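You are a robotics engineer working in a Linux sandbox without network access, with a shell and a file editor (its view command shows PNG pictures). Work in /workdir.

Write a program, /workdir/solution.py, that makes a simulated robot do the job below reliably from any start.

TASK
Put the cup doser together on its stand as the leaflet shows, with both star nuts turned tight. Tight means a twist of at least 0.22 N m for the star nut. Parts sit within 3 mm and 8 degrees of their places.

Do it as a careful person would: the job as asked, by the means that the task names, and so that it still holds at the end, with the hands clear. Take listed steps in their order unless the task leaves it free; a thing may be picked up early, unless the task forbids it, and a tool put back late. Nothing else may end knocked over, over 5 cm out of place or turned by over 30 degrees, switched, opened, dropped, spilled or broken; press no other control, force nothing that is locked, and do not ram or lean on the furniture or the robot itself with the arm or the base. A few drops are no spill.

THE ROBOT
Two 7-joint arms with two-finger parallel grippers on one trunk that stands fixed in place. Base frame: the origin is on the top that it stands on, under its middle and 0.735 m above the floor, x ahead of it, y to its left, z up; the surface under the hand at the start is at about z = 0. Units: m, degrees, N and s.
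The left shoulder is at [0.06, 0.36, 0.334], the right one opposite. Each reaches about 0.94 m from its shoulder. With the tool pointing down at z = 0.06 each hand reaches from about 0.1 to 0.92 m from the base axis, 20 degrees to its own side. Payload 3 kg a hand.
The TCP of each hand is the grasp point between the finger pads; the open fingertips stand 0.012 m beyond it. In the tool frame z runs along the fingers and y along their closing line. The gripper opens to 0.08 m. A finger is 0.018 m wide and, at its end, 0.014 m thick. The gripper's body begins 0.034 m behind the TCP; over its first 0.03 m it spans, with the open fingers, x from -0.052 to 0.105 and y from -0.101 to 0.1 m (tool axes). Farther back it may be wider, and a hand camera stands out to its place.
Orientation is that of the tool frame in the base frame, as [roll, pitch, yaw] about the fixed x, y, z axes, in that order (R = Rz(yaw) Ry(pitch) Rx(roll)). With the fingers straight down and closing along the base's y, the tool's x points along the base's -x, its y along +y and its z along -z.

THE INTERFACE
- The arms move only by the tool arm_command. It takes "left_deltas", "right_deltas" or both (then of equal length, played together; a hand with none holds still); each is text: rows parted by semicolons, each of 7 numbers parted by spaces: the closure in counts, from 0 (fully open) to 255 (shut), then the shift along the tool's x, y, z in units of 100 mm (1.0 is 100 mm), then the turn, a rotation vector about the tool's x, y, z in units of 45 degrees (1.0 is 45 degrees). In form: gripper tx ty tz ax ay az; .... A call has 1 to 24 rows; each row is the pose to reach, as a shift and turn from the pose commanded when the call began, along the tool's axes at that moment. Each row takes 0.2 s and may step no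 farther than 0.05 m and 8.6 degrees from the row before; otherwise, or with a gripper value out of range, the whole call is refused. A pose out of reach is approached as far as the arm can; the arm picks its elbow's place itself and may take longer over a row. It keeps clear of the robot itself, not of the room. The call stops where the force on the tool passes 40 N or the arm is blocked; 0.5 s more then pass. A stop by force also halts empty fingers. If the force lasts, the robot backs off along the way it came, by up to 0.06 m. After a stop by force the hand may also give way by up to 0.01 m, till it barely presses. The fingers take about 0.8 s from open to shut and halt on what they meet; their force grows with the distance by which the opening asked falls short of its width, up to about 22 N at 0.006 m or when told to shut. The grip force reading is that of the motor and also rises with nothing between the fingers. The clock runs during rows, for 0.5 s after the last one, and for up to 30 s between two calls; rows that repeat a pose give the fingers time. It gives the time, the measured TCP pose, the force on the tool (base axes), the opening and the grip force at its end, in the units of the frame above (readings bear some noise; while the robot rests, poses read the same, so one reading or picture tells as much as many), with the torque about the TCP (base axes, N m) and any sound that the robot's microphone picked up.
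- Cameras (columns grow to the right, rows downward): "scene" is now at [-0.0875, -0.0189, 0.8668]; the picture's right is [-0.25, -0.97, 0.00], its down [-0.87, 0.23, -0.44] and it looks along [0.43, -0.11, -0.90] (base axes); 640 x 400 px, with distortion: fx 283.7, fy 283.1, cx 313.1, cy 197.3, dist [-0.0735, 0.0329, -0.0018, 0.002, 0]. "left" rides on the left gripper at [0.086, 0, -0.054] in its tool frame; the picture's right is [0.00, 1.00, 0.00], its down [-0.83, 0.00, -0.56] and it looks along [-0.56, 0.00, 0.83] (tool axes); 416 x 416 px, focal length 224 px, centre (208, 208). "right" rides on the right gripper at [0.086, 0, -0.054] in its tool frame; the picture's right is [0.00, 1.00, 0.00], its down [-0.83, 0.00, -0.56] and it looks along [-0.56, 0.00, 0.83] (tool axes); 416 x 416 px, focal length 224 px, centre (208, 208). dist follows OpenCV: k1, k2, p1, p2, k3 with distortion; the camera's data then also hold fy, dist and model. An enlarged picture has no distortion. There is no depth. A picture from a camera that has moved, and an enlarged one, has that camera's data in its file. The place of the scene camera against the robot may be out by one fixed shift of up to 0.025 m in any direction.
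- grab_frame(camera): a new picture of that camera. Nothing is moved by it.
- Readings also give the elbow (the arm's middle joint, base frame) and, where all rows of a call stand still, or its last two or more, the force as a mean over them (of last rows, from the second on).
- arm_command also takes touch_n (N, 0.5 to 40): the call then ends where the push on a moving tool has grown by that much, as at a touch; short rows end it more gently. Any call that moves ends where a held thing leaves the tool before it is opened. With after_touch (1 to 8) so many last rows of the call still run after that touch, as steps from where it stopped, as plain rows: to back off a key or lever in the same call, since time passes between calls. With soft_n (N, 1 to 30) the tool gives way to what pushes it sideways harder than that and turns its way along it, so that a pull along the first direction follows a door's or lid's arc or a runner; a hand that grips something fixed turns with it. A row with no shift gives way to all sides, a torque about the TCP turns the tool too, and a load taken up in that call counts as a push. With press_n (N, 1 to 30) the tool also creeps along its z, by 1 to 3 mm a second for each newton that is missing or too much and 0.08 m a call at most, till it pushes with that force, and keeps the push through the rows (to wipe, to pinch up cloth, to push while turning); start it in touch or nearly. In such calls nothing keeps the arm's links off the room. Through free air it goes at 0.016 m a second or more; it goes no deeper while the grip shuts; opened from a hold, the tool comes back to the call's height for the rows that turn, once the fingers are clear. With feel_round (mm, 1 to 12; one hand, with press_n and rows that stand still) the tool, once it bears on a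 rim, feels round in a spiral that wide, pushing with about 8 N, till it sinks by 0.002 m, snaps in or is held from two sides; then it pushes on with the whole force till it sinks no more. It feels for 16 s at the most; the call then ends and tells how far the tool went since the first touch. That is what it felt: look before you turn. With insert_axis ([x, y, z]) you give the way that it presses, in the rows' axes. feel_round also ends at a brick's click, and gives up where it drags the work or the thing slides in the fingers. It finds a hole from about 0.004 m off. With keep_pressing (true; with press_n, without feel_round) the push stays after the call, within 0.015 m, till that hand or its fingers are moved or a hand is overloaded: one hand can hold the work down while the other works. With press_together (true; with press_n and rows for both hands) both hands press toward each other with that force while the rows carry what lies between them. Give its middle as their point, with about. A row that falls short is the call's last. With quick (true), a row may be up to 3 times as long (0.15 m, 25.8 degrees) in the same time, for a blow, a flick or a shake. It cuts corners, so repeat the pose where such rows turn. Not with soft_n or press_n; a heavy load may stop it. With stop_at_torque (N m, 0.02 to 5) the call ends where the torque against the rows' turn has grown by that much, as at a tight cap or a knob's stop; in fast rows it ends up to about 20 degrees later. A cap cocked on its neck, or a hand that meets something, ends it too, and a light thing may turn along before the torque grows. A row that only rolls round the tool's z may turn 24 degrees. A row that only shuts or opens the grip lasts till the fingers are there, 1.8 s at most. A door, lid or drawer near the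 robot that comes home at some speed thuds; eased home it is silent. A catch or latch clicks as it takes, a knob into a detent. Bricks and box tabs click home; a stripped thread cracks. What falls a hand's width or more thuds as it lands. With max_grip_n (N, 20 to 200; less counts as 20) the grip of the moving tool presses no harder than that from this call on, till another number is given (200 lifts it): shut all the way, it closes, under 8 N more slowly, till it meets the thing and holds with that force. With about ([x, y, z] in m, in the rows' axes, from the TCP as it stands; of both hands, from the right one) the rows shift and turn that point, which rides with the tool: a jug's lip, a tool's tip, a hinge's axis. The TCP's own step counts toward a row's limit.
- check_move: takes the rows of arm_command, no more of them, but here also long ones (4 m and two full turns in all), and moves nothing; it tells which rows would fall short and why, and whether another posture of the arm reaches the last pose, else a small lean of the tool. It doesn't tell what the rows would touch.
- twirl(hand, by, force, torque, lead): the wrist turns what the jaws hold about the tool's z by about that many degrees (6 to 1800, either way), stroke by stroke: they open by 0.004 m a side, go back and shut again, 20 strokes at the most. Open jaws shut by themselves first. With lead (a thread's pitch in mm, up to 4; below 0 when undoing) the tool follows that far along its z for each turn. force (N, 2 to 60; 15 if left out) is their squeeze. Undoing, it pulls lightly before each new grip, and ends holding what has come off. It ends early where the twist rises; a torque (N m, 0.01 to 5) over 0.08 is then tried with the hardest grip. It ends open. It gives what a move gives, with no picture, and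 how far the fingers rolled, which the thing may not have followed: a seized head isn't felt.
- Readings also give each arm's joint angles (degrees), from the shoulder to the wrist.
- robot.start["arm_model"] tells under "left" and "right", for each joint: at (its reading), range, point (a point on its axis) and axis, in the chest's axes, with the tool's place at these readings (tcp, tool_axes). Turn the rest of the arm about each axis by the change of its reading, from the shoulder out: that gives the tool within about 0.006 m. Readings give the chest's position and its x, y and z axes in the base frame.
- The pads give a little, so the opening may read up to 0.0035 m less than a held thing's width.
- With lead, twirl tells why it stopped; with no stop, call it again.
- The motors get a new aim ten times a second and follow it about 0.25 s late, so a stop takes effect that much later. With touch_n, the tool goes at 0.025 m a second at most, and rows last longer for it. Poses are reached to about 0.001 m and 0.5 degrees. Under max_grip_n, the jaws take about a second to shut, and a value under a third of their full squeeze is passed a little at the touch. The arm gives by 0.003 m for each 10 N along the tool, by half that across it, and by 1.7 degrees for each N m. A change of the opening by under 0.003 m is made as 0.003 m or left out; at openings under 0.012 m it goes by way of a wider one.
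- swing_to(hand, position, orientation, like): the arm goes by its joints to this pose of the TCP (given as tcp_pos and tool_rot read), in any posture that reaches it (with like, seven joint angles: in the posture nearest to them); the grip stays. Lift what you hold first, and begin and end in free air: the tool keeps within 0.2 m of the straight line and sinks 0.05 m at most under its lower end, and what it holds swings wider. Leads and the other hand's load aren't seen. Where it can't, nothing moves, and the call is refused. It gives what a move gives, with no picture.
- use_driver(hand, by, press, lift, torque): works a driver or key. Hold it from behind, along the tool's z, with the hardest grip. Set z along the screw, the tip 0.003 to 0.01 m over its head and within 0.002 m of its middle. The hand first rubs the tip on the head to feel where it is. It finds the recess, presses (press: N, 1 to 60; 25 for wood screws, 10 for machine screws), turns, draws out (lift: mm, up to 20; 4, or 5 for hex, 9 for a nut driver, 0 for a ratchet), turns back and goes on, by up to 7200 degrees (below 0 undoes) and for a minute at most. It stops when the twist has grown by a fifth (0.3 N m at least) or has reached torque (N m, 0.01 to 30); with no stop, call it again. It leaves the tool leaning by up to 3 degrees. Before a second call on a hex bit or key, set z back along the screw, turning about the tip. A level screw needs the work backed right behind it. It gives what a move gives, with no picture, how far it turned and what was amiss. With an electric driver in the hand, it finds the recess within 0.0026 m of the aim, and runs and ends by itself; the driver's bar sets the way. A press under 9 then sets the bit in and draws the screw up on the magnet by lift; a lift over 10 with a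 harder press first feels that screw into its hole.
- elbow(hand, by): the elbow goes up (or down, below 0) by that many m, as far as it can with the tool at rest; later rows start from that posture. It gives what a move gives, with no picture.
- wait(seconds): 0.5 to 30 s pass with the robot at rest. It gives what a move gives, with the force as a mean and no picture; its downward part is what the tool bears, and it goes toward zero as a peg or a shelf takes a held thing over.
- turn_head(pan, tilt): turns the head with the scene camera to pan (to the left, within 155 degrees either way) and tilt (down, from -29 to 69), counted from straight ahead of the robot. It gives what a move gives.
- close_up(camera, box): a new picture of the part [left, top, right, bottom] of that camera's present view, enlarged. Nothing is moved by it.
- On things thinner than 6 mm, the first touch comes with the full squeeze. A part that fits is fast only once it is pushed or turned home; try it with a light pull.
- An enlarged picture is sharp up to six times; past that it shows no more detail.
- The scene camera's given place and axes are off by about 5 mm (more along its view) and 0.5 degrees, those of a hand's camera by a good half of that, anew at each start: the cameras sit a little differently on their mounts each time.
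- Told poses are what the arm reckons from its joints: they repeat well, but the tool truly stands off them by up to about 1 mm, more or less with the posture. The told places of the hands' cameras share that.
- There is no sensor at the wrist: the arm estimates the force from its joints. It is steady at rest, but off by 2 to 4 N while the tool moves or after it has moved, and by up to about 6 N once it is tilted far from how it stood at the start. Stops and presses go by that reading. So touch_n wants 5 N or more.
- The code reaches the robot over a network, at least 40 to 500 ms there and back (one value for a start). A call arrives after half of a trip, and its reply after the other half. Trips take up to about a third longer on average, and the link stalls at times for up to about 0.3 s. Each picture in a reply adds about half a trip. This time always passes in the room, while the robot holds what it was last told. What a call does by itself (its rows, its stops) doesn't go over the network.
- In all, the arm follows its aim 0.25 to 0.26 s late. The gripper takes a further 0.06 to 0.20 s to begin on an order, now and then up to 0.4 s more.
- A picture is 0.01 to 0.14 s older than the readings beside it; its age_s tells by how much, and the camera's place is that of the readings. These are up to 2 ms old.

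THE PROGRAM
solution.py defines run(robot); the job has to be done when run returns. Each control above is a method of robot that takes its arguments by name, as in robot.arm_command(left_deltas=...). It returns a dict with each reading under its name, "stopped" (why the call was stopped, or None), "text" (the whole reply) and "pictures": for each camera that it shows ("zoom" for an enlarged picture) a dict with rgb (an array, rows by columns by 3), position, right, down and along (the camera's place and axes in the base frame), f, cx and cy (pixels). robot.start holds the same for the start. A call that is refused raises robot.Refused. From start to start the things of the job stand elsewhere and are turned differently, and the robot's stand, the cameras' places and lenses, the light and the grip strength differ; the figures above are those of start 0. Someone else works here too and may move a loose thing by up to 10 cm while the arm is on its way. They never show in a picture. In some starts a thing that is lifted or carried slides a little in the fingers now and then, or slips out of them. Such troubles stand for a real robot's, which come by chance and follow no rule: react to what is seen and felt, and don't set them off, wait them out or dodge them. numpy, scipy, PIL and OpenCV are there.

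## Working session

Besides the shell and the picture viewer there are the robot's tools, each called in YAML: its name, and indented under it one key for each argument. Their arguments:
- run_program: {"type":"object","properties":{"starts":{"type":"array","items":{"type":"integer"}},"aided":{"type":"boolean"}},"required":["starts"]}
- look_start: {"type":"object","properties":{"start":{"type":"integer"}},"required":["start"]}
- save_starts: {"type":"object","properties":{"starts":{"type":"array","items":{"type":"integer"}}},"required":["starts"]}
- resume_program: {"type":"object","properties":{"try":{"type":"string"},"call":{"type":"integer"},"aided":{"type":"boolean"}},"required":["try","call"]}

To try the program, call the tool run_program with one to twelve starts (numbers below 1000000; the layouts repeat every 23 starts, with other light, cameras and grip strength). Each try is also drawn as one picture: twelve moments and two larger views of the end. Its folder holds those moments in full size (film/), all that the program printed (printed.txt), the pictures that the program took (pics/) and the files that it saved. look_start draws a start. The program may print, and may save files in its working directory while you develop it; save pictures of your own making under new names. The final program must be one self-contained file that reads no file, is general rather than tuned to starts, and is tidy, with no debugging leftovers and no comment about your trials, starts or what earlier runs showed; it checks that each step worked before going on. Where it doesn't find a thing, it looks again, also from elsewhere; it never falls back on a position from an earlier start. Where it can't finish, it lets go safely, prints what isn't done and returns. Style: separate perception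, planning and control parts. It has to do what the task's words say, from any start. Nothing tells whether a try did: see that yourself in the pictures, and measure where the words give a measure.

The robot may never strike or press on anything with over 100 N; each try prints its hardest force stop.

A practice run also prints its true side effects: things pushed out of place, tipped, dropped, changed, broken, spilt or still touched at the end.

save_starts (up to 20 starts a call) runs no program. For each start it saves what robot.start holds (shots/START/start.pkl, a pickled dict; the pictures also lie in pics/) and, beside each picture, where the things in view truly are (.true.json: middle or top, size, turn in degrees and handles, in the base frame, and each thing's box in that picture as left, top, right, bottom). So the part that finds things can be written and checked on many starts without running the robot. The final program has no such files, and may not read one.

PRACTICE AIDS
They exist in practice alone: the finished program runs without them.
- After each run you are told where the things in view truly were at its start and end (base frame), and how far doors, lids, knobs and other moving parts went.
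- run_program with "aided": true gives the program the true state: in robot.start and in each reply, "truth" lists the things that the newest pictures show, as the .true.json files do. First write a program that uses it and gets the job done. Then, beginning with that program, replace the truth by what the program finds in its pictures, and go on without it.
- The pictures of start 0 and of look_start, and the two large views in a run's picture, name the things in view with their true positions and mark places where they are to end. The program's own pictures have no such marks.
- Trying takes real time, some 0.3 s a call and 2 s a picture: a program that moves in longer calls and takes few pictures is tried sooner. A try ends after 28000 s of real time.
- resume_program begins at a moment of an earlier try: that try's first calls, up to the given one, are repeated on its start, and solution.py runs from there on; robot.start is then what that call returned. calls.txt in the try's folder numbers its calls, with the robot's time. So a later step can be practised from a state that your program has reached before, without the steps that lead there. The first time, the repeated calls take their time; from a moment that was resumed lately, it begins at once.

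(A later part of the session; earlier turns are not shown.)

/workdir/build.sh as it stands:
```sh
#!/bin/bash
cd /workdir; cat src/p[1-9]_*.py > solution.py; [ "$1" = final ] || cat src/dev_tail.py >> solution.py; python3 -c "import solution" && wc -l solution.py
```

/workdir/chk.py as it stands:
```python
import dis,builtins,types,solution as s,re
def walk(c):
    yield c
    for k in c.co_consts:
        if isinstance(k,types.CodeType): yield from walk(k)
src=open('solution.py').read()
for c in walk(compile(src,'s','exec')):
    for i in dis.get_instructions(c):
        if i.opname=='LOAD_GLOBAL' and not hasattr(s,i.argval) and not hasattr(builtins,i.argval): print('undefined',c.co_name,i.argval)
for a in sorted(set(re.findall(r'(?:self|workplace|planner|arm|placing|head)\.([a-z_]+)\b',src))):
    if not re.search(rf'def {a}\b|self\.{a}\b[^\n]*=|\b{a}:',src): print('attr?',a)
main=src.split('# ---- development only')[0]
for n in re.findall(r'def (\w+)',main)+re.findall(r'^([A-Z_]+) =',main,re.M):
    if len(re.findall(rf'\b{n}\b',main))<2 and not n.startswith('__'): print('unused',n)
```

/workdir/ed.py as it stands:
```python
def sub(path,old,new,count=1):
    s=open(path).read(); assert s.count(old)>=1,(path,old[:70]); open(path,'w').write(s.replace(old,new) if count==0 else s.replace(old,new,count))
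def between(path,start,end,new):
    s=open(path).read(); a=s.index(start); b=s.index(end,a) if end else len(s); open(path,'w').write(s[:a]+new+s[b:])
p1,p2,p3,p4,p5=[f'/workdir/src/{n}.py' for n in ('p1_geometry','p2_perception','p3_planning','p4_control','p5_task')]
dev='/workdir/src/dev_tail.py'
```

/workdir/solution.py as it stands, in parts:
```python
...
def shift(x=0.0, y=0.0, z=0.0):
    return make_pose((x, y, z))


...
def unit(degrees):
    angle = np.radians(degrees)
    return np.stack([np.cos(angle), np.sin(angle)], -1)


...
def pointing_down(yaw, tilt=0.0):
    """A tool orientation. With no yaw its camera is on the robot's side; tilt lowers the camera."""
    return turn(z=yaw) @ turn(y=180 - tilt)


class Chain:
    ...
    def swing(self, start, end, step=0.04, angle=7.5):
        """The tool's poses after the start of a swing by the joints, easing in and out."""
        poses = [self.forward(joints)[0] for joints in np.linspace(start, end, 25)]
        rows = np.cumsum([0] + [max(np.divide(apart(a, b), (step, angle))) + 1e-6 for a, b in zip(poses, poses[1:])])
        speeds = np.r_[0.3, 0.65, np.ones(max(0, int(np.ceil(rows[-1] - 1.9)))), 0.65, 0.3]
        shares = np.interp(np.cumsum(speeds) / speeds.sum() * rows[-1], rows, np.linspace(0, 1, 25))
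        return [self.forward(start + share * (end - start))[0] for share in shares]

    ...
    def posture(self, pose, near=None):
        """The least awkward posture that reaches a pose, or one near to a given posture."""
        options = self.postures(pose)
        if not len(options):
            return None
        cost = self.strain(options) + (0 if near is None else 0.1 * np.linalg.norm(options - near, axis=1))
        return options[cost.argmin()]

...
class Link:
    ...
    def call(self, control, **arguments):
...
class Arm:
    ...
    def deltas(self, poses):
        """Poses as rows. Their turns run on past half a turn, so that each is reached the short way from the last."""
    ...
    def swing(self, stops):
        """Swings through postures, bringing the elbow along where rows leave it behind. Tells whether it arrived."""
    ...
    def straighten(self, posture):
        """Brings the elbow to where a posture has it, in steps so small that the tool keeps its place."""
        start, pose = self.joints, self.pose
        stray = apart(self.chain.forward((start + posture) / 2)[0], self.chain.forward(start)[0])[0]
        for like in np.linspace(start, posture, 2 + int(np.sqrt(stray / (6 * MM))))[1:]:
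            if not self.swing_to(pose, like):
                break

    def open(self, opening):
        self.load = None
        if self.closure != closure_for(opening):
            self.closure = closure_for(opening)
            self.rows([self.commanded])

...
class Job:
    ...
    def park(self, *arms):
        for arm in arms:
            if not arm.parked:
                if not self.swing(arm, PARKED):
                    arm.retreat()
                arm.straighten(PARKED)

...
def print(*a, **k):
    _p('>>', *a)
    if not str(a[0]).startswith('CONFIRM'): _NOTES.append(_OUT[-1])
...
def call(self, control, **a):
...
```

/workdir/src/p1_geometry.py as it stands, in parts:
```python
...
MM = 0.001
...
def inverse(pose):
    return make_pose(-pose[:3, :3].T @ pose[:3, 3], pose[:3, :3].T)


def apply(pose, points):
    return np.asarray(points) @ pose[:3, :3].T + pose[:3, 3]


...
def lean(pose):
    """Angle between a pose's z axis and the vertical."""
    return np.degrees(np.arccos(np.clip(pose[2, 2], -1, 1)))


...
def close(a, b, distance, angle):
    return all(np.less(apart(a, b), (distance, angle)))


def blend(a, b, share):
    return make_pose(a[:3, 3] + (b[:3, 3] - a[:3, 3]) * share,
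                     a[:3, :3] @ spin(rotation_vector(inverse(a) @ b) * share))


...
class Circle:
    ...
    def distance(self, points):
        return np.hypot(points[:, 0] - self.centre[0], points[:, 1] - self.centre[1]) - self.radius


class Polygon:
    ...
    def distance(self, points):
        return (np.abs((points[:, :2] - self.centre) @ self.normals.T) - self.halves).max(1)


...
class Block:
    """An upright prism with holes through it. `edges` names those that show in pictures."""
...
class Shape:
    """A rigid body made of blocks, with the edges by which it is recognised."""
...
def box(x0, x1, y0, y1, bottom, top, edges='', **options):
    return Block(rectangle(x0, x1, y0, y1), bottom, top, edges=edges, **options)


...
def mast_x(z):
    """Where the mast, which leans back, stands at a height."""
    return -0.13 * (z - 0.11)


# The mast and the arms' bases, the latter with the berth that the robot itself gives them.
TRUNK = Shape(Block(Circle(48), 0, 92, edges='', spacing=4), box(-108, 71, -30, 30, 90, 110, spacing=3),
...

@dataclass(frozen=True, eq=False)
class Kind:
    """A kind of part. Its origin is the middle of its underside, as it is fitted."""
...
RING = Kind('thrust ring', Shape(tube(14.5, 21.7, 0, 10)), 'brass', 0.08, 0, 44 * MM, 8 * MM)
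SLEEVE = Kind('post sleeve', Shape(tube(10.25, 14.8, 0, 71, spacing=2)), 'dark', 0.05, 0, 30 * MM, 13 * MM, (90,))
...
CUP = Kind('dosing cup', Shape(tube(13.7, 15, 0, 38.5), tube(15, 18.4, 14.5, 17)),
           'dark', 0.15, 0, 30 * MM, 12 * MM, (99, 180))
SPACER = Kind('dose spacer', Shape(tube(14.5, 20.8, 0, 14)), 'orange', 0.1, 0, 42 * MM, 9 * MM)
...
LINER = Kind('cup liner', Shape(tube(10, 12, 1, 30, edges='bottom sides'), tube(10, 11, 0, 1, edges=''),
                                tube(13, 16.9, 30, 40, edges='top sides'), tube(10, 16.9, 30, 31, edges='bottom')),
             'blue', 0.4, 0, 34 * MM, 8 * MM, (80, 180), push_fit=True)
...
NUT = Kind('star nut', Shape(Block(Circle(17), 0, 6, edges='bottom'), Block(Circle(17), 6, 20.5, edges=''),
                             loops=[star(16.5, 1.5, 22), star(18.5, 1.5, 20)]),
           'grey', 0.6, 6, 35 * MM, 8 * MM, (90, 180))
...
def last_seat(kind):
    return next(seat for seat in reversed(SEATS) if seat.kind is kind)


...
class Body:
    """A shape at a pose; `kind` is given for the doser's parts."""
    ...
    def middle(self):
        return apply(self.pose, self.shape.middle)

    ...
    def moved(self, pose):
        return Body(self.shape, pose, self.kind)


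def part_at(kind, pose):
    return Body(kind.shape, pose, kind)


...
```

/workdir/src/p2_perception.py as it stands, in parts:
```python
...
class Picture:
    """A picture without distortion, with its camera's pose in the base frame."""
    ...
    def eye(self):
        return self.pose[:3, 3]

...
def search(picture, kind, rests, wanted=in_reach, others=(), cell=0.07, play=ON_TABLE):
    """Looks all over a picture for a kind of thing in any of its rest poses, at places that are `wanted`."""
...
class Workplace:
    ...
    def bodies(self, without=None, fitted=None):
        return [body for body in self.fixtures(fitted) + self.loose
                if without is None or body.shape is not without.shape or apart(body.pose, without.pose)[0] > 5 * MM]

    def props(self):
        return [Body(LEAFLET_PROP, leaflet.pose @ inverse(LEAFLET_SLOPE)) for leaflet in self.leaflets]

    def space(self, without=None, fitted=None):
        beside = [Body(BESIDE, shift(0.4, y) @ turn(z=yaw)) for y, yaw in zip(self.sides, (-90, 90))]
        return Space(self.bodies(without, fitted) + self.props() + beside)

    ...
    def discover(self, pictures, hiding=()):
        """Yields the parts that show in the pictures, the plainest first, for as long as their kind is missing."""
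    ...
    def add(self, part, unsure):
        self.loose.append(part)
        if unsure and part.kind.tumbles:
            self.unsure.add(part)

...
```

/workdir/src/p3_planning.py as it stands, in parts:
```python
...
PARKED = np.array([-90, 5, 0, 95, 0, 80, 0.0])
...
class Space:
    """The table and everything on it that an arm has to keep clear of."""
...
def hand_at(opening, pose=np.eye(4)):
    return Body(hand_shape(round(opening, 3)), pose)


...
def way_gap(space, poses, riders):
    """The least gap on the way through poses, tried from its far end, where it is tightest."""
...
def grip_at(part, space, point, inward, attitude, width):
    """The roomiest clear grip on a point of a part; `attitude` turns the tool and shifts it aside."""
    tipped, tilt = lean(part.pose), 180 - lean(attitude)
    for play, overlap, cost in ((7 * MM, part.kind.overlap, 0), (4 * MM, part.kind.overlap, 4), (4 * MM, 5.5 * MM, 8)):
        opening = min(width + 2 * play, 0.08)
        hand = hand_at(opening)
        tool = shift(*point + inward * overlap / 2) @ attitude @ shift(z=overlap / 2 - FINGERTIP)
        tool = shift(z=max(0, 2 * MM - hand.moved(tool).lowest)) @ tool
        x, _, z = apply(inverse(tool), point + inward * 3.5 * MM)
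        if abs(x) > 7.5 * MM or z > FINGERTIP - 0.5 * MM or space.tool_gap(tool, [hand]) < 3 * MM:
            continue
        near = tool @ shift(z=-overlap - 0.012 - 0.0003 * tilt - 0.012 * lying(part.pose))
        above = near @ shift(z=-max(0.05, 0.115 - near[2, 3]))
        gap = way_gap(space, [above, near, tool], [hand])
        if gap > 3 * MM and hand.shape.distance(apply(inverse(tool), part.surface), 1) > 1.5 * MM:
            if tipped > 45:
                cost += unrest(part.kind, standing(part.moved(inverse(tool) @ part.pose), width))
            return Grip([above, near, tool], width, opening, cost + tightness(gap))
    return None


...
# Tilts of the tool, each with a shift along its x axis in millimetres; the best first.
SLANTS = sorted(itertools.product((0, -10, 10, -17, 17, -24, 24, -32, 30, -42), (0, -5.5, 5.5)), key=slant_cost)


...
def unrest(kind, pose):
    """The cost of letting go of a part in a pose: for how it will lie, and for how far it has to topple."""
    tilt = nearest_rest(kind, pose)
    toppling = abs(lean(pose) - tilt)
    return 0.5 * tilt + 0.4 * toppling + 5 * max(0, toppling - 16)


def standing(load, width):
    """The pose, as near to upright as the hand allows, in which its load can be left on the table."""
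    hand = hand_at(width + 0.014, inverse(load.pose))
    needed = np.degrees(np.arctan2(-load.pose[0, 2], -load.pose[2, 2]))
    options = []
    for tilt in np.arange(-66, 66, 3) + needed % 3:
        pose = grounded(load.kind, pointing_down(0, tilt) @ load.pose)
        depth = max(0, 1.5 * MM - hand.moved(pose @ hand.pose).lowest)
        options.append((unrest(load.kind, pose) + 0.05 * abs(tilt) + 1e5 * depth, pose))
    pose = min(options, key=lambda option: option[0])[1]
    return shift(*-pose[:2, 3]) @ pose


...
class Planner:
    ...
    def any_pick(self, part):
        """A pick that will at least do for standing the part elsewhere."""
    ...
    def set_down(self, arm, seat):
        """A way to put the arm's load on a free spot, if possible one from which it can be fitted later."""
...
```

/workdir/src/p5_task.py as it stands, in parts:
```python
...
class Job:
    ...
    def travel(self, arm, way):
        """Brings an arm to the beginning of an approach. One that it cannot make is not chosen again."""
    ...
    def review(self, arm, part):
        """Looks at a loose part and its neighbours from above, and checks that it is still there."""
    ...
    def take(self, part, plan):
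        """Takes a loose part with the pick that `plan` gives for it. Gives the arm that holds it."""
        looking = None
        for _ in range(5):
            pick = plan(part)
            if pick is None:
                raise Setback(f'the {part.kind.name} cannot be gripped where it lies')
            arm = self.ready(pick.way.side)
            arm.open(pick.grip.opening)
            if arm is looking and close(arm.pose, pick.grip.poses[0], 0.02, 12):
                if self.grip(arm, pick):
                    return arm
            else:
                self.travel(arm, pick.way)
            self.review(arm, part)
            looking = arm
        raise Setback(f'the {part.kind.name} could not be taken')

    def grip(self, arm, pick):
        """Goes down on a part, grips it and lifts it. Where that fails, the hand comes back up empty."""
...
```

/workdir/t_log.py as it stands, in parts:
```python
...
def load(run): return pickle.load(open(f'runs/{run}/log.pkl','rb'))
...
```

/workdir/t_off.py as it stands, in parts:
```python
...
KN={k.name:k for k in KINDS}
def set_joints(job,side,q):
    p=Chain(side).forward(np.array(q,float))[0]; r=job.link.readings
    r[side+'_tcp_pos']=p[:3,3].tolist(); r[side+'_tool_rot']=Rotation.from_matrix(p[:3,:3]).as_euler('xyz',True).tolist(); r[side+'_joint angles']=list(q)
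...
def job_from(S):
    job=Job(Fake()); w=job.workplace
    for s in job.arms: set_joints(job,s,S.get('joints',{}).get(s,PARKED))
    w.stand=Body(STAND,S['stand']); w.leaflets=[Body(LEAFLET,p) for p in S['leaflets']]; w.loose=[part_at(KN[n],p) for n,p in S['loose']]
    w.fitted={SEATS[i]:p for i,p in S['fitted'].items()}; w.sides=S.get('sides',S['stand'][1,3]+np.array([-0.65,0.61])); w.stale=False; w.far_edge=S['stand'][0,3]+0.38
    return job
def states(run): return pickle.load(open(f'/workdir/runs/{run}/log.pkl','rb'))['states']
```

View /workdir/v/a.png

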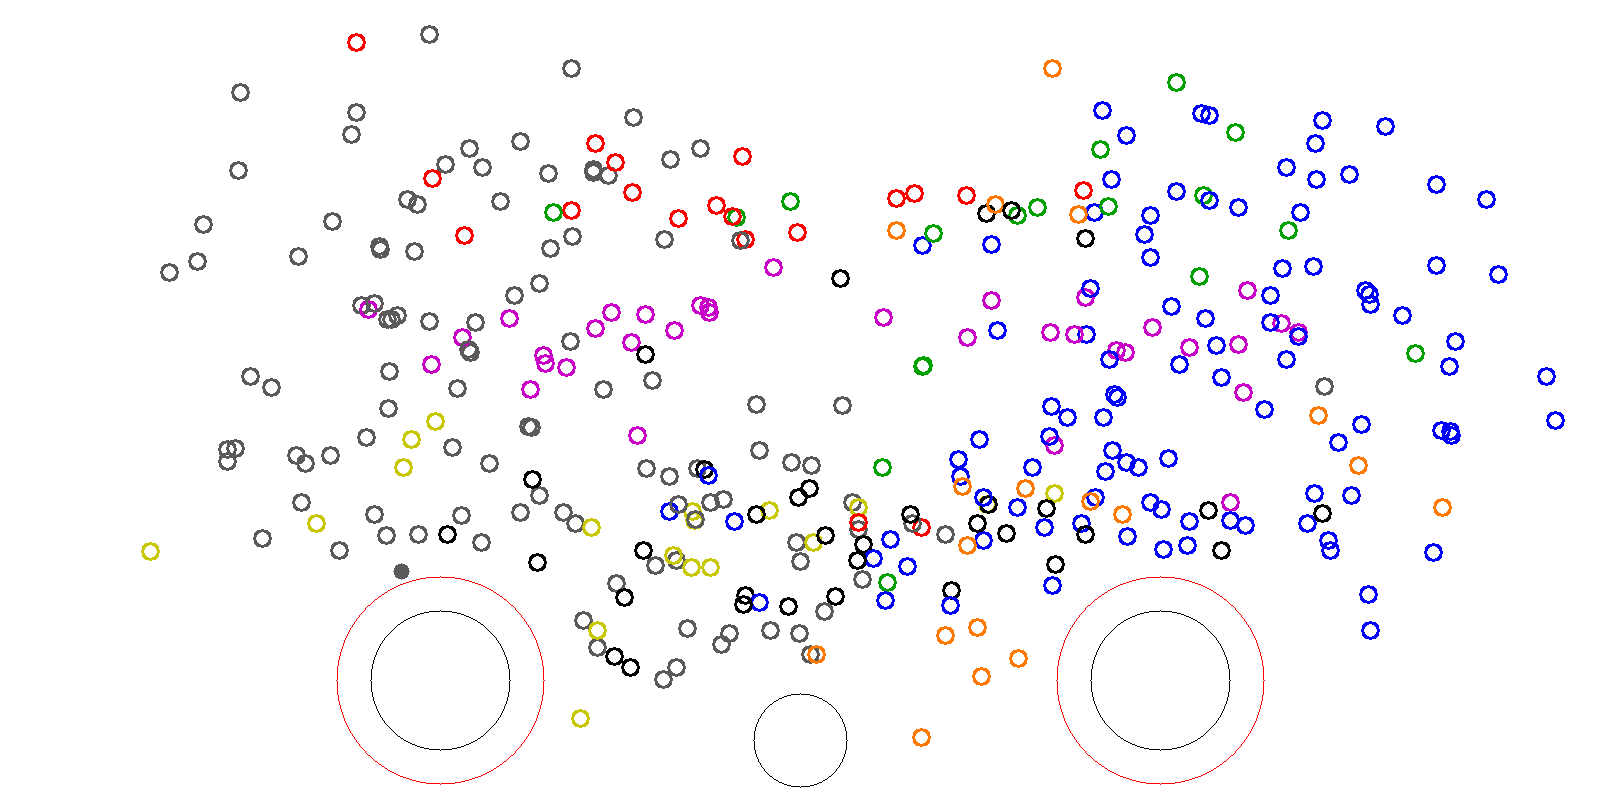

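```bash
cd /workdir && cat > exp6_tail.py <<'EOF'

import pickle, time
def run(robot):
    job = Job(robot); L, R = job.arms['left'], job.arms['right']
    job.park(L, R)
    out = []; t = time.time()
    for arm in (L, R):
        arm.open(0.04)
        for tilt in (20, 30, 36, 42, 50, -42, -55, -65, -75):
            D = lambda a: pointing_down(a + (180 if tilt > 0 else 0), tilt)
            at = lambda a, r, z: shift(*(0.06, 0.36) + r * unit(a), z) @ D(a)
            q = arm.chain.posture(at(-10, 0.24, 0.2))
            if q is None: print(arm.side, tilt, 'no posture'); continue
            try:
                if not job.swing(arm, q): print(arm.side, tilt, 'no way'); continue
                arm.straighten(q)
            except Setback as e: print(arm.side, tilt, e); continue
            for a in (-60, -30, 0, 20):
                for z in (0.012, 0.04):
                    poses = [at(a, 0.24, 0.15), at(a, 0.2, z), at(a, 0.0, z)]
                    out.append((arm.side, tilt, a, z, poses, arm.link.call('check_move', **arm.deltas(poses))['text']))
        job.park(arm)
    print(time.time() - t)
    pickle.dump(out, open('log.pkl', 'wb'))
EOF
cp solution.py solution_025.py; cat src/p[1-9]_*.py exp6_tail.py > solution.py
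```

```text
(no output)
```

run_program:
  starts: [15]
  aided: true

```text
start 15: the program ran to its end; ended at 163 s after 145 calls; force stops 9, the hardest at 63 N; side effects: none; picture: runs/026_start15/film.png
truly, at the start (base frame, m): thrust ring middle [0.172, 0.108, 0.005], turned -14.0 degrees; cup disc middle [0.385, 0.256, 0.013], turned -63.0 degrees; dose spacer middle [0.083, -0.219, 0.007], turned -109.0 degrees; liner disc middle [0.409, -0.251, 0.013], turned -94.0 degrees; dosing cup middle [0.419, 0.408, 0.019], turned 154.0 degrees; cup liner middle [0.263, 0.092, 0.02], turned 73.0 degrees; dosing cup middle [0.223, 0.338, 0.019], turned -81.0 degrees; dosing cup middle [0.535, 0.382, 0.019], turned -1.0 degrees; dosing cup middle [0.599, 0.279, 0.019], turned -43.0 degrees; cup liner middle [0.533, -0.438, 0.02], turned 105.0 degrees; dosing cup middle [0.106, -0.001, 0.019], turned 39.0 degrees; cup liner middle [0.192, -0.363, 0.02], turned 100.0 degrees; cup liner middle [0.243, -0.296, 0.02], turned -162.0 degrees; post sleeve middle [0.591, -0.299, 0.036], turned -68.0 degrees; leaf scraper middle [0.534, 0.115, 0.01], turned -91.0 degrees; star nut middle [0.072, 0.168, 0.011], turned 106.0 degrees
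truly, at the end (base frame, m): thrust ring middle [0.147, 0.074, 0.005], turned -30.0 degrees; cup disc middle [0.215, 0.145, 0.013], turned -22.0 degrees; dose spacer middle [0.083, -0.219, 0.007], turned -109.0 degrees; liner disc middle [0.409, -0.251, 0.013], turned -94.0 degrees; dosing cup middle [0.292, 0.493, 0.019], turned 26.0 degrees; cup liner middle [0.269, 0.074, 0.02], turned 76.0 degrees; dosing cup middle [0.133, 0.255, 0.019], turned -41.0 degrees; dosing cup middle [0.497, 0.436, 0.019], turned -49.0 degrees; cup liner middle [0.216, -0.444, 0.02], turned -152.0 degrees; dosing cup middle [0.58, 0.379, 0.017], turned 10.0 degrees; cup liner middle [0.533, -0.438, 0.02], turned 105.0 degrees; dosing cup middle [0.106, -0.001, 0.019], turned 39.0 degrees; cup liner middle [0.192, -0.363, 0.02], turned 100.0 degrees; dosing cup middle [0.169, 0.399, 0.019], turned -93.0 degrees; cup liner middle [0.243, -0.296, 0.02], turned -162.0 degrees; post sleeve middle [0.591, -0.299, 0.036], turned -68.0 degrees
right 20 the right arm was stopped on its way
right 30 the right arm was stopped on its way
right 36 the right arm was stopped on its way
right 42 the right arm was stopped on its way
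right 50 the right arm was stopped on its way
right -42 the right arm was stopped on its way
right -55 the right arm was stopped on its way
right -65 the right arm was stopped on its way
right -75 the right arm was stopped on its way
113.02476215362549
```

```bash
cd /workdir && ./build.sh && cat > t2.py <<'EOF'
from t_off import *
import re
O=pickle.load(open('runs/026_start15/log.pkl','rb'))
for side,tilt,a,z,poses,text in O:
    m=re.search(r'\(row (\d): (.*?); short by ([\d.]+) m and ([\d.]+) degrees',text)
    if not m: print(side,tilt,a,z,text[:50]); continue
    row,why,d=int(m[1]),m[2],float(m[3])
    if row<3: print(side,tilt,a,z,'row',row,why[-22:],d); continue
    pose=blend(poses[1],poses[2],1-d/0.2); P=hand_at(0.04,pose).surface; P=P[P[:,2]<0.15]; r=np.hypot(*(P[:,:2]-(0.06,0.36)).T); i=r.argmin()
    print(side,tilt,a,z,'tcp r',d,'hand r',round(r[i]*1000),(apply(inverse(pose),P[i])*1000).round(),why[-22:], m[4])
EOF
python3 t2.py
```

```text
2464 solution.py
left 20 -60 0.012 tcp r 0.185 hand r 150 [-53.  -2. -43.] (1 is at the shoulder) 0.0
left 20 -60 0.04 tcp r 0.198 hand r 163 [-53.  -2. -43.] (1 is at the shoulder) 0.0
left 20 -30 0.012 tcp r 0.185 hand r 150 [-53.  -2. -43.] (1 is at the shoulder) 0.0
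left 20 -30 0.04 tcp r 0.198 hand r 163 [-53.  -2. -43.] (1 is at the shoulder) 0.0
left 20 0 0.012 tcp r 0.185 hand r 150 [-53.   2. -43.] (1 is at the shoulder) 0.0
left 20 0 0.04 tcp r 0.198 hand r 163 [-53.   2. -43.] (1 is at the shoulder) 0.0
left 20 20 0.012 tcp r 0.185 hand r 150 [-53.   2. -43.] (1 is at the shoulder) 0.0
left 20 20 0.04 tcp r 0.198 hand r 163 [-53.   2. -43.] (1 is at the shoulder) 0.0
left 30 -60 0.012 tcp r 0.155 hand r 131 [-53.   2. -43.]  meet the robot's body 0.0
left 30 -60 0.04 tcp r 0.174 hand r 150 [-53.   2. -43.] (1 is at the shoulder) 0.0
left 30 -30 0.012 tcp r 0.156 hand r 132 [-53.   2. -43.]  meet the robot's body 0.0
left 30 -30 0.04 tcp r 0.158 hand r 134 [-53.  -2. -43.] (1 is at the shoulder) 0.0
left 30 0 0.012 tcp r 0.161 hand r 137 [-53.   2. -43.] (1 is at the shoulder) 0.0
left 30 0 0.04 tcp r 0.158 hand r 134 [-53.   2. -43.] (1 is at the shoulder) 0.0
left 30 20 0.012 tcp r 0.159 hand r 135 [-53.   2. -43.] (1 is at the shoulder) 0.0
left 30 20 0.04 tcp r 0.175 hand r 151 [-53.   2. -43.] (1 is at the shoulder) 0.0
left 36 -60 0.012 tcp r 0.131 hand r 113 [-53.   2. -43.]  meet the robot's body 0.0
left 36 -60 0.04 tcp r 0.149 hand r 131 [-53.  -2. -43.] (1 is at the shoulder) 0.0
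left 36 -30 0.012 tcp r 0.129 hand r 111 [-53.  -2. -43.]  meet the robot's body 0.0
left 36 -30 0.04 tcp r 0.15 hand r 132 [-53.   2. -43.] (1 is at the shoulder) 0.0
left 36 0 0.012 tcp r 0.136 hand r 118 [-53.   2. -43.] (1 is at the shoulder) 0.0
left 36 0 0.04 tcp r 0.149 hand r 131 [-53.   2. -43.] (1 is at the shoulder) 0.0
left 36 20 0.012 tcp r 0.119 hand r 101 [-53.  -2. -43.] (1 is at the shoulder) 0.0
left 36 20 0.04 tcp r 0.15 hand r 132 [-53.  -2. -43.] (1 is at the shoulder) 0.0
left 42 -60 0.012 tcp r 0.114 hand r 101 [-9. 20. 12.]  meet the robot's body 0.0
left 42 -60 0.04 tcp r 0.124 hand r 111 [-9. 20. 12.] (1 is at the shoulder) 0.0
left 42 -30 0.012 tcp r 0.114 hand r 101 [-9. 20. 12.]  meet the robot's body 0.0
left 42 -30 0.04 tcp r 0.124 hand r 111 [-9. 20. 12.] (1 is at the shoulder) 0.0
left 42 0 0.012 tcp r 0.111 hand r 98 [-9. 20. 12.]  meet the robot's body 0.0
left 42 0 0.04 tcp r 0.124 hand r 111 [-9. 20. 12.] (1 is at the shoulder) 0.0
left 42 20 0.012 tcp r 0.109 hand r 96 [-9. 20. 12.] (1 is at the shoulder) 0.0
left 42 20 0.04 tcp r 0.125 hand r 112 [-9. 20. 12.] (1 is at the shoulder) 0.0
left 50 -60 0.012 tcp r 0.105 hand r 92 [-9. 20. 12.]  meet the robot's body 0.0
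left 50 -60 0.04 tcp r 0.119 hand r 106 [-9. 20. 12.]  meet the robot's body 0.0
left 50 -30 0.012 tcp r 0.105 hand r 92 [ -9. -20.  12.]  meet the robot's body 0.0
left 50 -30 0.04 tcp r 0.119 hand r 106 [ -9. -20.  12.]  meet the robot's body 0.0
left 50 0 0.012 tcp r 0.101 hand r 88 [-9. 20. 12.]  meet the robot's body 0.0
left 50 0 0.04 tcp r 0.116 hand r 103 [-9. 20. 12.]  meet the robot's body 0.0
left 50 20 0.012 tcp r 0.099 hand r 86 [ -9. -20.  12.]  meet the robot's body 0.0
left 50 20 0.04 tcp r 0.114 hand r 101 [ -9. -20.  12.]  meet the robot's body 0.0
left -42 -60 0.012 tcp r 0.144 hand r 96 [106.   0. -46.]  meet the robot's body 0.0
left -42 -60 0.04 tcp r 0.144 hand r 96 [106.   0. -46.]  meet the robot's body 0.0
left -42 -30 0.012 tcp r 0.144 hand r 96 [106.   0. -46.]  meet the robot's body 0.0
left -42 -30 0.04 tcp r 0.142 hand r 94 [106.   0. -46.]  meet the robot's body 0.0
left -42 0 0.012 tcp r 0.141 hand r 93 [106.   0. -46.]  meet the robot's body 0.0
left -42 0 0.04 tcp r 0.141 hand r 93 [106.   0. -46.]  meet the robot's body 0.0
left -42 20 0.012 tcp r 0.139 hand r 91 [106.   0. -46.]  meet the robot's body 0.0
left -42 20 0.04 tcp r 0.139 hand r 91 [106.   0. -46.]  meet the robot's body 0.0
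left -55 -60 0.012 tcp r 0.12 hand r 97 [106.   0. -46.]  meet the robot's body 0.0
left -55 -60 0.04 tcp r 0.12 hand r 101 [ 99.  -2. -46.]  meet the robot's body 0.0
left -55 -30 0.012 tcp r 0.12 hand r 97 [106.   0. -46.]  meet the robot's body 0.0
left -55 -30 0.04 tcp r 0.12 hand r 101 [ 99.  -2. -46.]  meet the robot's body 0.0
left -55 0 0.012 tcp r 0.118 hand r 95 [106.   0. -46.]  meet the robot's body 0.0
left -55 0 0.04 tcp r 0.117 hand r 98 [ 99.  -2. -46.]  meet the robot's body 0.0
left -55 20 0.012 tcp r 0.114 hand r 91 [106.   0. -46.]  meet the robot's body 0.0
left -55 20 0.04 tcp r 0.116 hand r 97 [ 99.  -2. -46.]  meet the robot's body 0.0
left -65 -60 0.012 tcp r 0.101 hand r 89 [ 9. 20. 12.]  meet the robot's body 0.0
left -65 -60 0.04 tcp r 0.119 hand r 106 [ 9. 20. 12.]  meet the robot's body 0.0
left -65 -30 0.012 tcp r 0.101 hand r 89 [ 9. 20. 12.]  meet the robot's body 0.0
left -65 -30 0.04 tcp r 0.119 hand r 106 [ 9. 20. 12.]  meet the robot's body 0.0
left -65 0 0.012 tcp r 0.099 hand r 87 [ 9. 20. 12.]  meet the robot's body 0.0
left -65 0 0.04 tcp r 0.117 hand r 104 [ 9. 20. 12.]  meet the robot's body 0.0
left -65 20 0.012 tcp r 0.096 hand r 84 [  9. -20.  12.]  meet the robot's body 0.0
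left -65 20 0.04 tcp r 0.114 hand r 101 [  9. -20.  12.]  meet the robot's body 0.0
left -75 -60 0.012 tcp r 0.083 hand r 72 [ 9. 20. 12.]  meet the robot's body 0.0
left -75 -60 0.04 tcp r 0.118 hand r 106 [ 9. 20. 12.]  meet the robot's body 0.0
left -75 -30 0.012 tcp r 0.083 hand r 72 [ 9. 20. 12.]  meet the robot's body 0.0
left -75 -30 0.04 tcp r 0.118 hand r 106 [ 9. 20. 12.]  meet the robot's body 0.0
left -75 0 0.012 tcp r 0.08 hand r 69 [ 9. 20. 12.]  meet the robot's body 0.0
left -75 0 0.04 tcp r 0.116 hand r 104 [ 9. 20. 12.]  meet the robot's body 0.0
left -75 20 0.012 tcp r 0.078 hand r 67 [ 9. 20. 12.]  meet the robot's body 0.0
left -75 20 0.04 tcp r 0.114 hand r 102 [ 9. 20. 12.]  meet the robot's body 0.0
```

```bash
cd /workdir && awk -F'[][]' '$2>=346 && $2<=425' runs/025_start16/dev.txt | cut -c1-200 | head -40; echo; awk -F'[][]' '$2>=378 && $2<=403' runs/025_start12/dev.txt | cut -c1-200 | head -30
```

```text
[346]   fit p75 sight_seat cup disc sup 0.56 shown 0.38 col 0.79 d [0.11 0.08 0.15] r [-0. -0. -0.]
[346] HEIGHT dosing cup -2.0 tcp 0.1828
[346] fit_part ==== 9 dose spacer t=659.4 real=847 cpu=198
[346] relocate dose spacer [0.238, -0.29] t=659.4 real=847 cpu=198
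[350]   swung True right 1 [-46.4   6.9 -46.5  94.9   5.   80.3  -3.4] dq [ 44.   2. -46.  -0.   5.   0.  -3.] elbow off 0.022 err 0.0018 0.14
[363]   swung True left 3 [ 59.   34.2  14.3 107.5  -0.6  32.4 -48.9] dq [-1.  0.  2.  0. -1. -0.  1.] elbow off 0.004 err 0.0005 0.31
[365]   locate p76 sight dose spacer sup 0.88 shown 1.00 col 0.75 d [ 0.85  0.45 -0.15] r [-0.06  0.04  0.52]
[365]   locate p76 sight cup liner sup 0.80 shown 1.00 col 0.96 d [ 0.79  0.21 -0.05] r [-0.04  0.01 14.  ]
[365]   locate p76 sight star nut sup 0.43 shown 1.00 col 1.00 d [0.81 0.62 0.01] r [ 0.01 -0.05  0.73]
[373]   swung True left 4 [ 88.1  34.8 -16.5 106.1  28.2  36.5 112.8] dq [-14.  -4.  16.   1. -14.  -5.   8.] elbow off 0.045 err 0.0003 0.22
[375]   locate p77 sight dose spacer sup 0.84 shown 1.00 col 0.68 d [ 0.76 -0.1  -0.05] r [ 0.02 -0.03  2.83]
[375]   locate p77 sight cup liner sup 0.65 shown 1.00 col 0.98 d [ 0.7  -0.12 -0.03] r [ 0.02 -0.04  7.56]
[379]   swung True left 2 [55.3 44.3 20.2 87.8 -7.5 56.5 55.3] dq [-16.   2.  20.  -0. -17.  -0.   9.] elbow off 0.050 err 0.0004 0.15
[381]   locate p78 sight dose spacer sup 0.83 shown 1.00 col 0.72 d [-0.41 -0.39  0.  ] r [ 0.02 -0.01 -4.33]
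[381]   locate p78 sight liner disc sup 0.74 shown 0.89 col 0.89 d [ 1.46 -0.16  1.12] r [-0.06 -0.32  0.22]
[381]   locate p78 sight star nut sup 0.62 shown 1.00 col 1.00 d [ 0.08 -0.62 -0.06] r [-0.02 -0.02  0.03]
[390] REFUSED swing_to was refused: it found no way there; nothing moved {'hand': 'left', 'position': array([ 0.285, -0.287,  0.13 ]), 'like': array([ 85.396,  40.375, -19.528,  92.04 ,  26.256,  53.8
[394]   swung True left 4 [ 87.1  34.7 -15.4 106.1  27.3  36.2 113.1] dq [-15.  -4.  17.   1. -15.  -5.   9.] elbow off 0.048 err 0.0004 0.10
[396]   locate p79 sight dose spacer sup 0.85 shown 1.00 col 0.68 d [ 0.24  0.58 -0.04] r [ 0.04 -0.04  1.78]
[396]   locate p79 sight cup liner sup 0.67 shown 1.00 col 0.98 d [-0.2   0.29 -0.  ] r [ 0.01 -0.03  3.61]
[400]   swung True left 2 [ 53.4  44.8  22.8  87.8 -10.2  56.7  57.3] dq [-18.   3.  23.  -0. -19.   0.  11.] elbow off 0.056 err 0.0004 0.55
[402]   locate p80 sight dose spacer sup 0.80 shown 1.00 col 0.72 d [-0.6  -0.27 -0.01] r [ 0.02 -0.01 -0.16]
[402]   locate p80 sight liner disc sup 0.76 shown 0.89 col 0.89 d [-0.28  0.22  1.13] r [-0.07 -0.31  0.04]
[402]   locate p80 sight star nut sup 0.63 shown 1.00 col 1.00 d [-0.34  0.3  -0.02] r [-0.01 -0.01 -0.1 ]
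[402] >> Trying again: the dose spacer could not be taken.
[402] fit_part ==== 9 dose spacer t=746.1 real=909 cpu=203
[402] relocate dose spacer [0.239, -0.29] t=746.1 real=909 cpu=203
[411] REFUSED swing_to was refused: it found no way there; nothing moved {'hand': 'left', 'position': array([ 0.284, -0.288,  0.131]), 'like': array([ 85.781,  40.529, -19.978,  91.727,  26.422,  54.3
[415]   swung True left 4 [ 86.8  34.6 -15.  106.2  27.2  35.9 113. ] dq [-15.  -4.  17.   1. -15.  -5.   8.] elbow off 0.049 err 0.0008 0.23
[417]   locate p81 sight dose spacer sup 0.86 shown 1.00 col 0.68 d [ 0.65 -0.16 -0.05] r [ 0.05 -0.04 -0.65]
[417]   locate p81 sight cup liner sup 0.68 shown 1.00 col 0.98 d [-0.14 -0.16 -0.  ] r [ 0.02 -0.05  1.3 ]
[417] grip left dose spacer [0.24, -0.29] cost 4.5 tilt 10 q [ 86.8  34.6 -15.  106.2  27.2  35.9 113. ] t=763.0 real=922 cpu=204
[419]   locate p82 sight dose spacer sup 0.83 shown 1.00 col 0.63 d [-0.2  -0.06 -0.14] r [-0.03  0.05  1.97]
[423]   fit p83 measure_load dose spacer sup 0.82 shown 0.86 col 0.82 d [0.24 0.22 0.05] r [0.01 0.04 0.15]
[423]   locate p83 measure_load dose spacer sup 0.80 shown 0.86 col 0.83 d [0.19 0.18 0.08] r [-0.13  0.34  3.41]
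[423] put_down  t=775.2 real=933 cpu=204

[378]   locate p64 sight dosing cup sup 0.57 shown 1.00 col 0.64 d [-2.63  0.85 -0.12] r [0.06 0.05 3.98]
[378] grip left dosing cup [0.357, 0.391] cost 21.4 tilt 0 q [  35.6  -16.9  -52.5  171.8  -36.6   23.1 -176.1] t=793.9 real=770 cpu=69
[380]   locate p65 sight dosing cup sup 0.65 shown 1.00 col 0.41 d [ 0.49  0.71 -0.63] r [ 0.07  0.08 -5.27]
[383] line_up left nudge -0.3 w 0.0293 held [-0.1481 -0.0672 38.3973] t=808.1 real=781 cpu=69
[393]   swung True left 2 [ 32.6 -22.4  -0.3 167.3   0.6  35.  -87.8] dq [ 1. -0. -2.  0. -0.  0. -0.] elbow off 0.004 err 0.0009 0.54
[395]   fit p66 measure_load dosing cup sup 0.10 shown 0.85 col 0.19 d [-0.18  1.3  -0.08] r [ 0.04 -0.02 -0.01]
[395]   locate p66 measure_load dosing cup sup 0.17 shown 0.86 col 0.19 d [2.91 6.43 2.27] r [ 8.65 -4.43  4.97]
[395]   locate p66 measure_load dosing cup sup 0.67 shown 0.91 col 0.17 d [14.53 25.09 13.95] r [ 42.96 -24.69  -0.29]
[395]   fit p66 sight_seat cup disc sup 0.67 shown 0.25 col 0.78 d [0.6  0.11 0.05] r [ 0.    0.   -0.51]
[395] put_down  t=827.5 real=804 cpu=70
[397]   swung True left 1 [  19.7    4.   -31.2  148.5   14.4   67.8 -172.2] dq [ 21.   0. -21.  -0.   1.   0.  -1.] elbow off 0.008 err 0.0009 0.46
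[400]   call arm_command left {'touch_n': 5} stopped: stopped in row 6 (left hand): the force on the tool changed by as much as was asked [0.3552, 0.387, 0.0404] F [0.5, 0.3, 0.0] T [-0.02, 0.09, 0.09
[402] >> Trying again: the dosing cup has to be gripped anew.
[402] fit_part ==== 8 dosing cup t=844.7 real=822 cpu=71
```

```bash
cd /workdir && cp -r src src_025 && cat > e1.py <<'EOF'
from ed import *
between(p1, "# The mast and the arms' bases, the latter", "@dataclass(frozen=True, eq=False)\nclass Kind", """def arm_bases(foot, shoulder):
    return [block for y in (-360, 360) for block in (
        Block(Circle(shoulder, (60, y)), 150, 420, edges='', spacing=6),
        Block(Circle(foot, (60, y)), 0, 152, edges='', spacing=5), box(-95, 60, y - foot, y + foot, 0, 152, spacing=5))]


# The mast and the arms' bases, and the berth that the robot gives the latter when it moves.
TRUNK = Shape(Block(Circle(48), 0, 92, edges='', spacing=4), box(-108, 71, -30, 30, 90, 110, spacing=3),
              *(Block(Circle(22, (mast_x(z * MM) / MM, 0)), z, z + 60, edges='', spacing=6)
                for z in range(110, 660, 60)), *arm_bases(76, 60))
BERTH = Shape(*arm_bases(104, 80))


""")
sub(p2, "return Space(self.bodies(without, fitted) + self.props() + beside)", "return Space(self.bodies(without, fitted) + self.props() + beside + [Body(BERTH, np.eye(4))])")
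sub(p3, """SLANTS = sorted(itertools.product((0, -10, 10, -17, 17, -24, 24, -32, 30, -42), (0, -5.5, 5.5)), key=slant_cost)
""", """SLANTS = sorted(itertools.product((0, -10, 10, -17, 17, -24, 24, -32, 30, -42, -52, -61, -68), (0, -5.5, 5.5)),
                key=slant_cost)
""")
sub(p3, "for tilt in np.arange(-66, 66, 3) + needed % 3:", "for tilt in np.arange(-75, 66, 3) + needed % 3:")
sub(p3, """        if gap > 3 * MM and hand.shape.distance(apply(inverse(tool), part.surface), 1) > 1.5 * MM:
            if tipped > 45:
                cost += unrest(part.kind, standing(part.moved(inverse(tool) @ part.pose), width))
""", """        load = part.moved(inverse(tool) @ part.pose)
        if gap > 3 * MM and hand.shape.distance(load.surface, 1) > 1.5 * MM and way_gap(space, [above, near], [load]) > 0:
            if tipped > 45:
                cost += unrest(part.kind, standing(load, width))
""")
sub(p5, """        for _ in range(5):
            pick = plan(part)
""", """        for looks in range(5):
            pick = plan(part)
""")
sub(p5, """            if arm is looking and close(arm.pose, pick.grip.poses[0], 0.02, 12):
                if self.grip(arm, pick):
                    return arm
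            else:
                self.travel(arm, pick.way)
            self.review(arm, part)
""", """            there = arm is looking and close(arm.pose, pick.grip.poses[0], 0.02, 12)
            if not there:
                self.travel(arm, pick.way)
            if (there or looks == 2) and self.grip(arm, pick):
                return arm
            self.review(arm, part)
""")
EOF
python3 e1.py && ./build.sh && python3 chk.py; cat > t1.py <<'EOF'
exec(open('t_off.py').read())
S=states('025_start15'); k=max(S); job=job_from(S[k]); w=job.workplace
cup=[p for p in w.loose if p.kind is CUP][0]
for extra in ([],[part_at(CUP,shift(0.223,0.338))]):
    w.loose+=extra; t=time.time(); p=job.planner.any_pick(cup)
    print(p and (p.way.side,round(p.cost,1),round(180-lean(p.grip.poses[-1])),p.grip.poses[-1][:3,3],p.way.posture,p.grip.opening),round(time.time()-t,1))
    if p:
        arm=job.arms[p.way.side]; set_joints(job,arm.side,p.way.posture); arm.load=part_at(CUP,p.held); job.link.readings[arm.side+'_width']=0.03
        w.loose.remove(cup); t=time.time(); way=job.planner.set_down(arm,last_seat(CUP)); print(' down',way and (way.cost,way.poses[-1][:3,3],180-lean(way.poses[-1]),lean(way.poses[-1]@arm.load.pose)),round(time.time()-t,1))
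        w.loose.append(cup); arm.load=None; set_joints(job,arm.side,PARKED)
w.loose=[]
for kind in (CUP,LINER,NUT,RING,SPACER,SLEEVE):
    out=[]
    for a in (-70,-30,0,30,60):
        for r in np.arange(0.105,0.16,0.005):
            part=part_at(kind,shift(*(0.06,0.36)+r*unit(a))); w.loose=[part]
            p=job.planner.any_pick(part)
            if p: out.append((a,round(float(r),3),p.way.side[0],round(180-lean(p.grip.poses[-1])))); break
    print(kind.name,out,flush=True)
EOF
timeout 570 python3 t1.py
```

```text
2469 solution.py
('left', np.float64(21.2), 68, array([0.174, 0.401, 0.035]), array([-18.369,  24.582,  -1.427, 141.396,   0.537,  82.033,  -0.5  ]), 0.044) 5.1
 down (np.float64(3.6797251644812348), array([0.365, 0.193, 0.035]), np.float64(68.0), np.float64(2.2588727439225506e-06)) 0.6
('left', np.float64(28.7), 68, array([0.175, 0.403, 0.035]), array([-27.961,  24.638,   0.79 , 141.263,   2.456,  82.071,   1.   ]), 0.044) 5.2
 down (np.float64(3.710578783151467), array([0.367, 0.194, 0.035]), np.float64(68.0), np.float64(1.7075472925031877e-06)) 0.6
dosing cup [(-70, 0.11, 'l', 61), (-30, 0.11, 'l', 68), (0, 0.11, 'l', 68), (30, 0.11, 'l', 68), (60, 0.13, 'l', 61)]
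cup liner [(-70, 0.11, 'l', 61), (-30, 0.11, 'l', 68), (0, 0.11, 'l', 68), (30, 0.11, 'l', 68), (60, 0.13, 'l', 68)]
star nut [(-70, 0.115, 'l', 61), (-30, 0.115, 'r', 61), (0, 0.115, 'l', 61), (30, 0.115, 'l', 61), (60, 0.135, 'l', 30)]
thrust ring [(-70, 0.125, 'l', 30), (-30, 0.125, 'r', 30), (0, 0.125, 'r', 30), (30, 0.13, 'l', 30), (60, 0.135, 'l', 30)]
dose spacer [(-70, 0.125, 'r', 30), (-30, 0.12, 'r', 30), (0, 0.12, 'r', 30), (30, 0.125, 'l', 30), (60, 0.125, 'l', 30)]
post sleeve [(-70, 0.11, 'l', 68), (-30, 0.11, 'r', 52), (0, 0.11, 'l', 68), (30, 0.11, 'l', 68), (60, 0.125, 'l', 42)]
```

```bash
cd /workdir && cat > t4.py <<'EOF'
exec(open('t_off.py').read())
L=pickle.load(open('runs/025_start15/log.pkl','rb')); S=L['states']; job=job_from(S[min(S)]); w=job.workplace
def pic_of(i):
    p=L['pics'][i]; return Picture(cv2.imdecode(p['jpg'],1),p['pose'],p['focal'],p['centre'])
for st in L['stocks'][:9]:
    w.loose=[part_at(KN[n],p) for n,p in st['before'] if n in KN]
    if st is L['stocks'][0]: w.loose=[]
    t=time.time(); pics=[pic_of(i) for i in st['pics']]
    new=[]
    for b in w.discover(pics): w.add(b,False); new.append((b.kind.name,b.middle[:2].round(3).tolist()))
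    print(st['pics'],[n for n in new if 'dosing' in n[0] or 'nut' in n[0]],len(new),round(time.time()-t))
EOF
python3 t4.py; cat t_all.py | head -30
```

```text
[4, 5, 6, 7, 8, 9, 10, 11] [('star nut', [0.179, -0.058]), ('dosing cup', [0.107, 0.0]), ('dosing cup', [0.599, 0.279]), ('dosing cup', [0.42, 0.408]), ('dosing cup', [0.224, 0.339]), ('dosing cup', [0.536, 0.382]), ('star nut', [0.072, 0.169]), ('dosing cup', [0.17, 0.4])] 19 39
[15] [] 1 1
[16] [('dosing cup', [0.168, 0.399])] 1 1
[17] [] 0 2
[18] [] 0 1
[19] [('dosing cup', [0.17, 0.399])] 1 2
[20] [] 0 1
[21] [] 0 2
[22] [('dosing cup', [0.169, 0.4])] 1 3
"""offline: walk through the whole plan of a layout from the first logged state / stock"""
exec(open('t_off.py').read())
def initial(run):
    if run.isdigit(): return pickle.load(open(f'/workdir/v/lay{run}.pkl','rb'))
    L=pickle.load(open(f'/workdir/runs/{run}/log.pkl','rb')); loose=[]; k0=L['stocks'][0]
    for k in L['stocks']:
        if k is not k0 and len(k['pics'])>1: break
        loose+=k['found']
    b=k0['before']; stand=[p for n,p in b if n=='stand'][0]
    return dict(stand=stand,leaflets=[p for n,p in b if n=='leaflet'],loose=loose,fitted={})
class Dry(Job):
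    def take(self,part,plan):
        pick=plan(part); arm=self.arms[pick.way.side]; w=self.workplace; self.go(arm,pick.way); w.loose.remove(part); arm.load=part.moved(pick.held); self.last=pick; self.link.readings[arm.side+'_width']=pick.grip.width; return arm
    def go(self,arm,way):
        for o in self.arms.values():
            if o is not arm and not o.parked: self.to(o,PARKED)
        self.to(arm,way.posture)
    def to(self,arm,q):
        if route(arm.chain,self.workplace.space(),arm.joints,q,arm.riders) is None: print('   NO ROUTE',arm.side,arm.joints.round(),q.round())
        set_joints(self,arm.side,q)
    def relocate(self,part,seat):
        t=time.time(); arm=self.take(part,self.planner.any_pick); way=self.planner.set_down(arm,seat); self.go(arm,way); p=at_rest(arm.load.moved(way.poses[-1]@arm.load.pose)); self.workplace.loose.append(p); arm.load=None
        print('   reloc',part.kind.name,part.middle[:2],arm.side,round(self.last.cost),'tilt',round(180-lean(self.last.grip.poses[-1])),'q35',self.last.way.posture[[2,4]].round(),'->',p.middle[:2],f'{time.time()-t:.0f}s')
    def take_stock(self): pass
if __name__=='__main__':
  for run in sys.argv[1:]:
    S=initial(run); job=job_from(S); job.__class__=Dry; w=job.workplace; t=time.time(); print(run,len(w.loose),w.stand.pose[:2,3]); job.clear_ahead(); out=[]
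    for seat in SEATS:
        try:
            arm=job.fetch(seat); way=job.planner.fitting(arm,seat,arm.load.pose,w.space()); job.go(arm,way); arm.load=None
```

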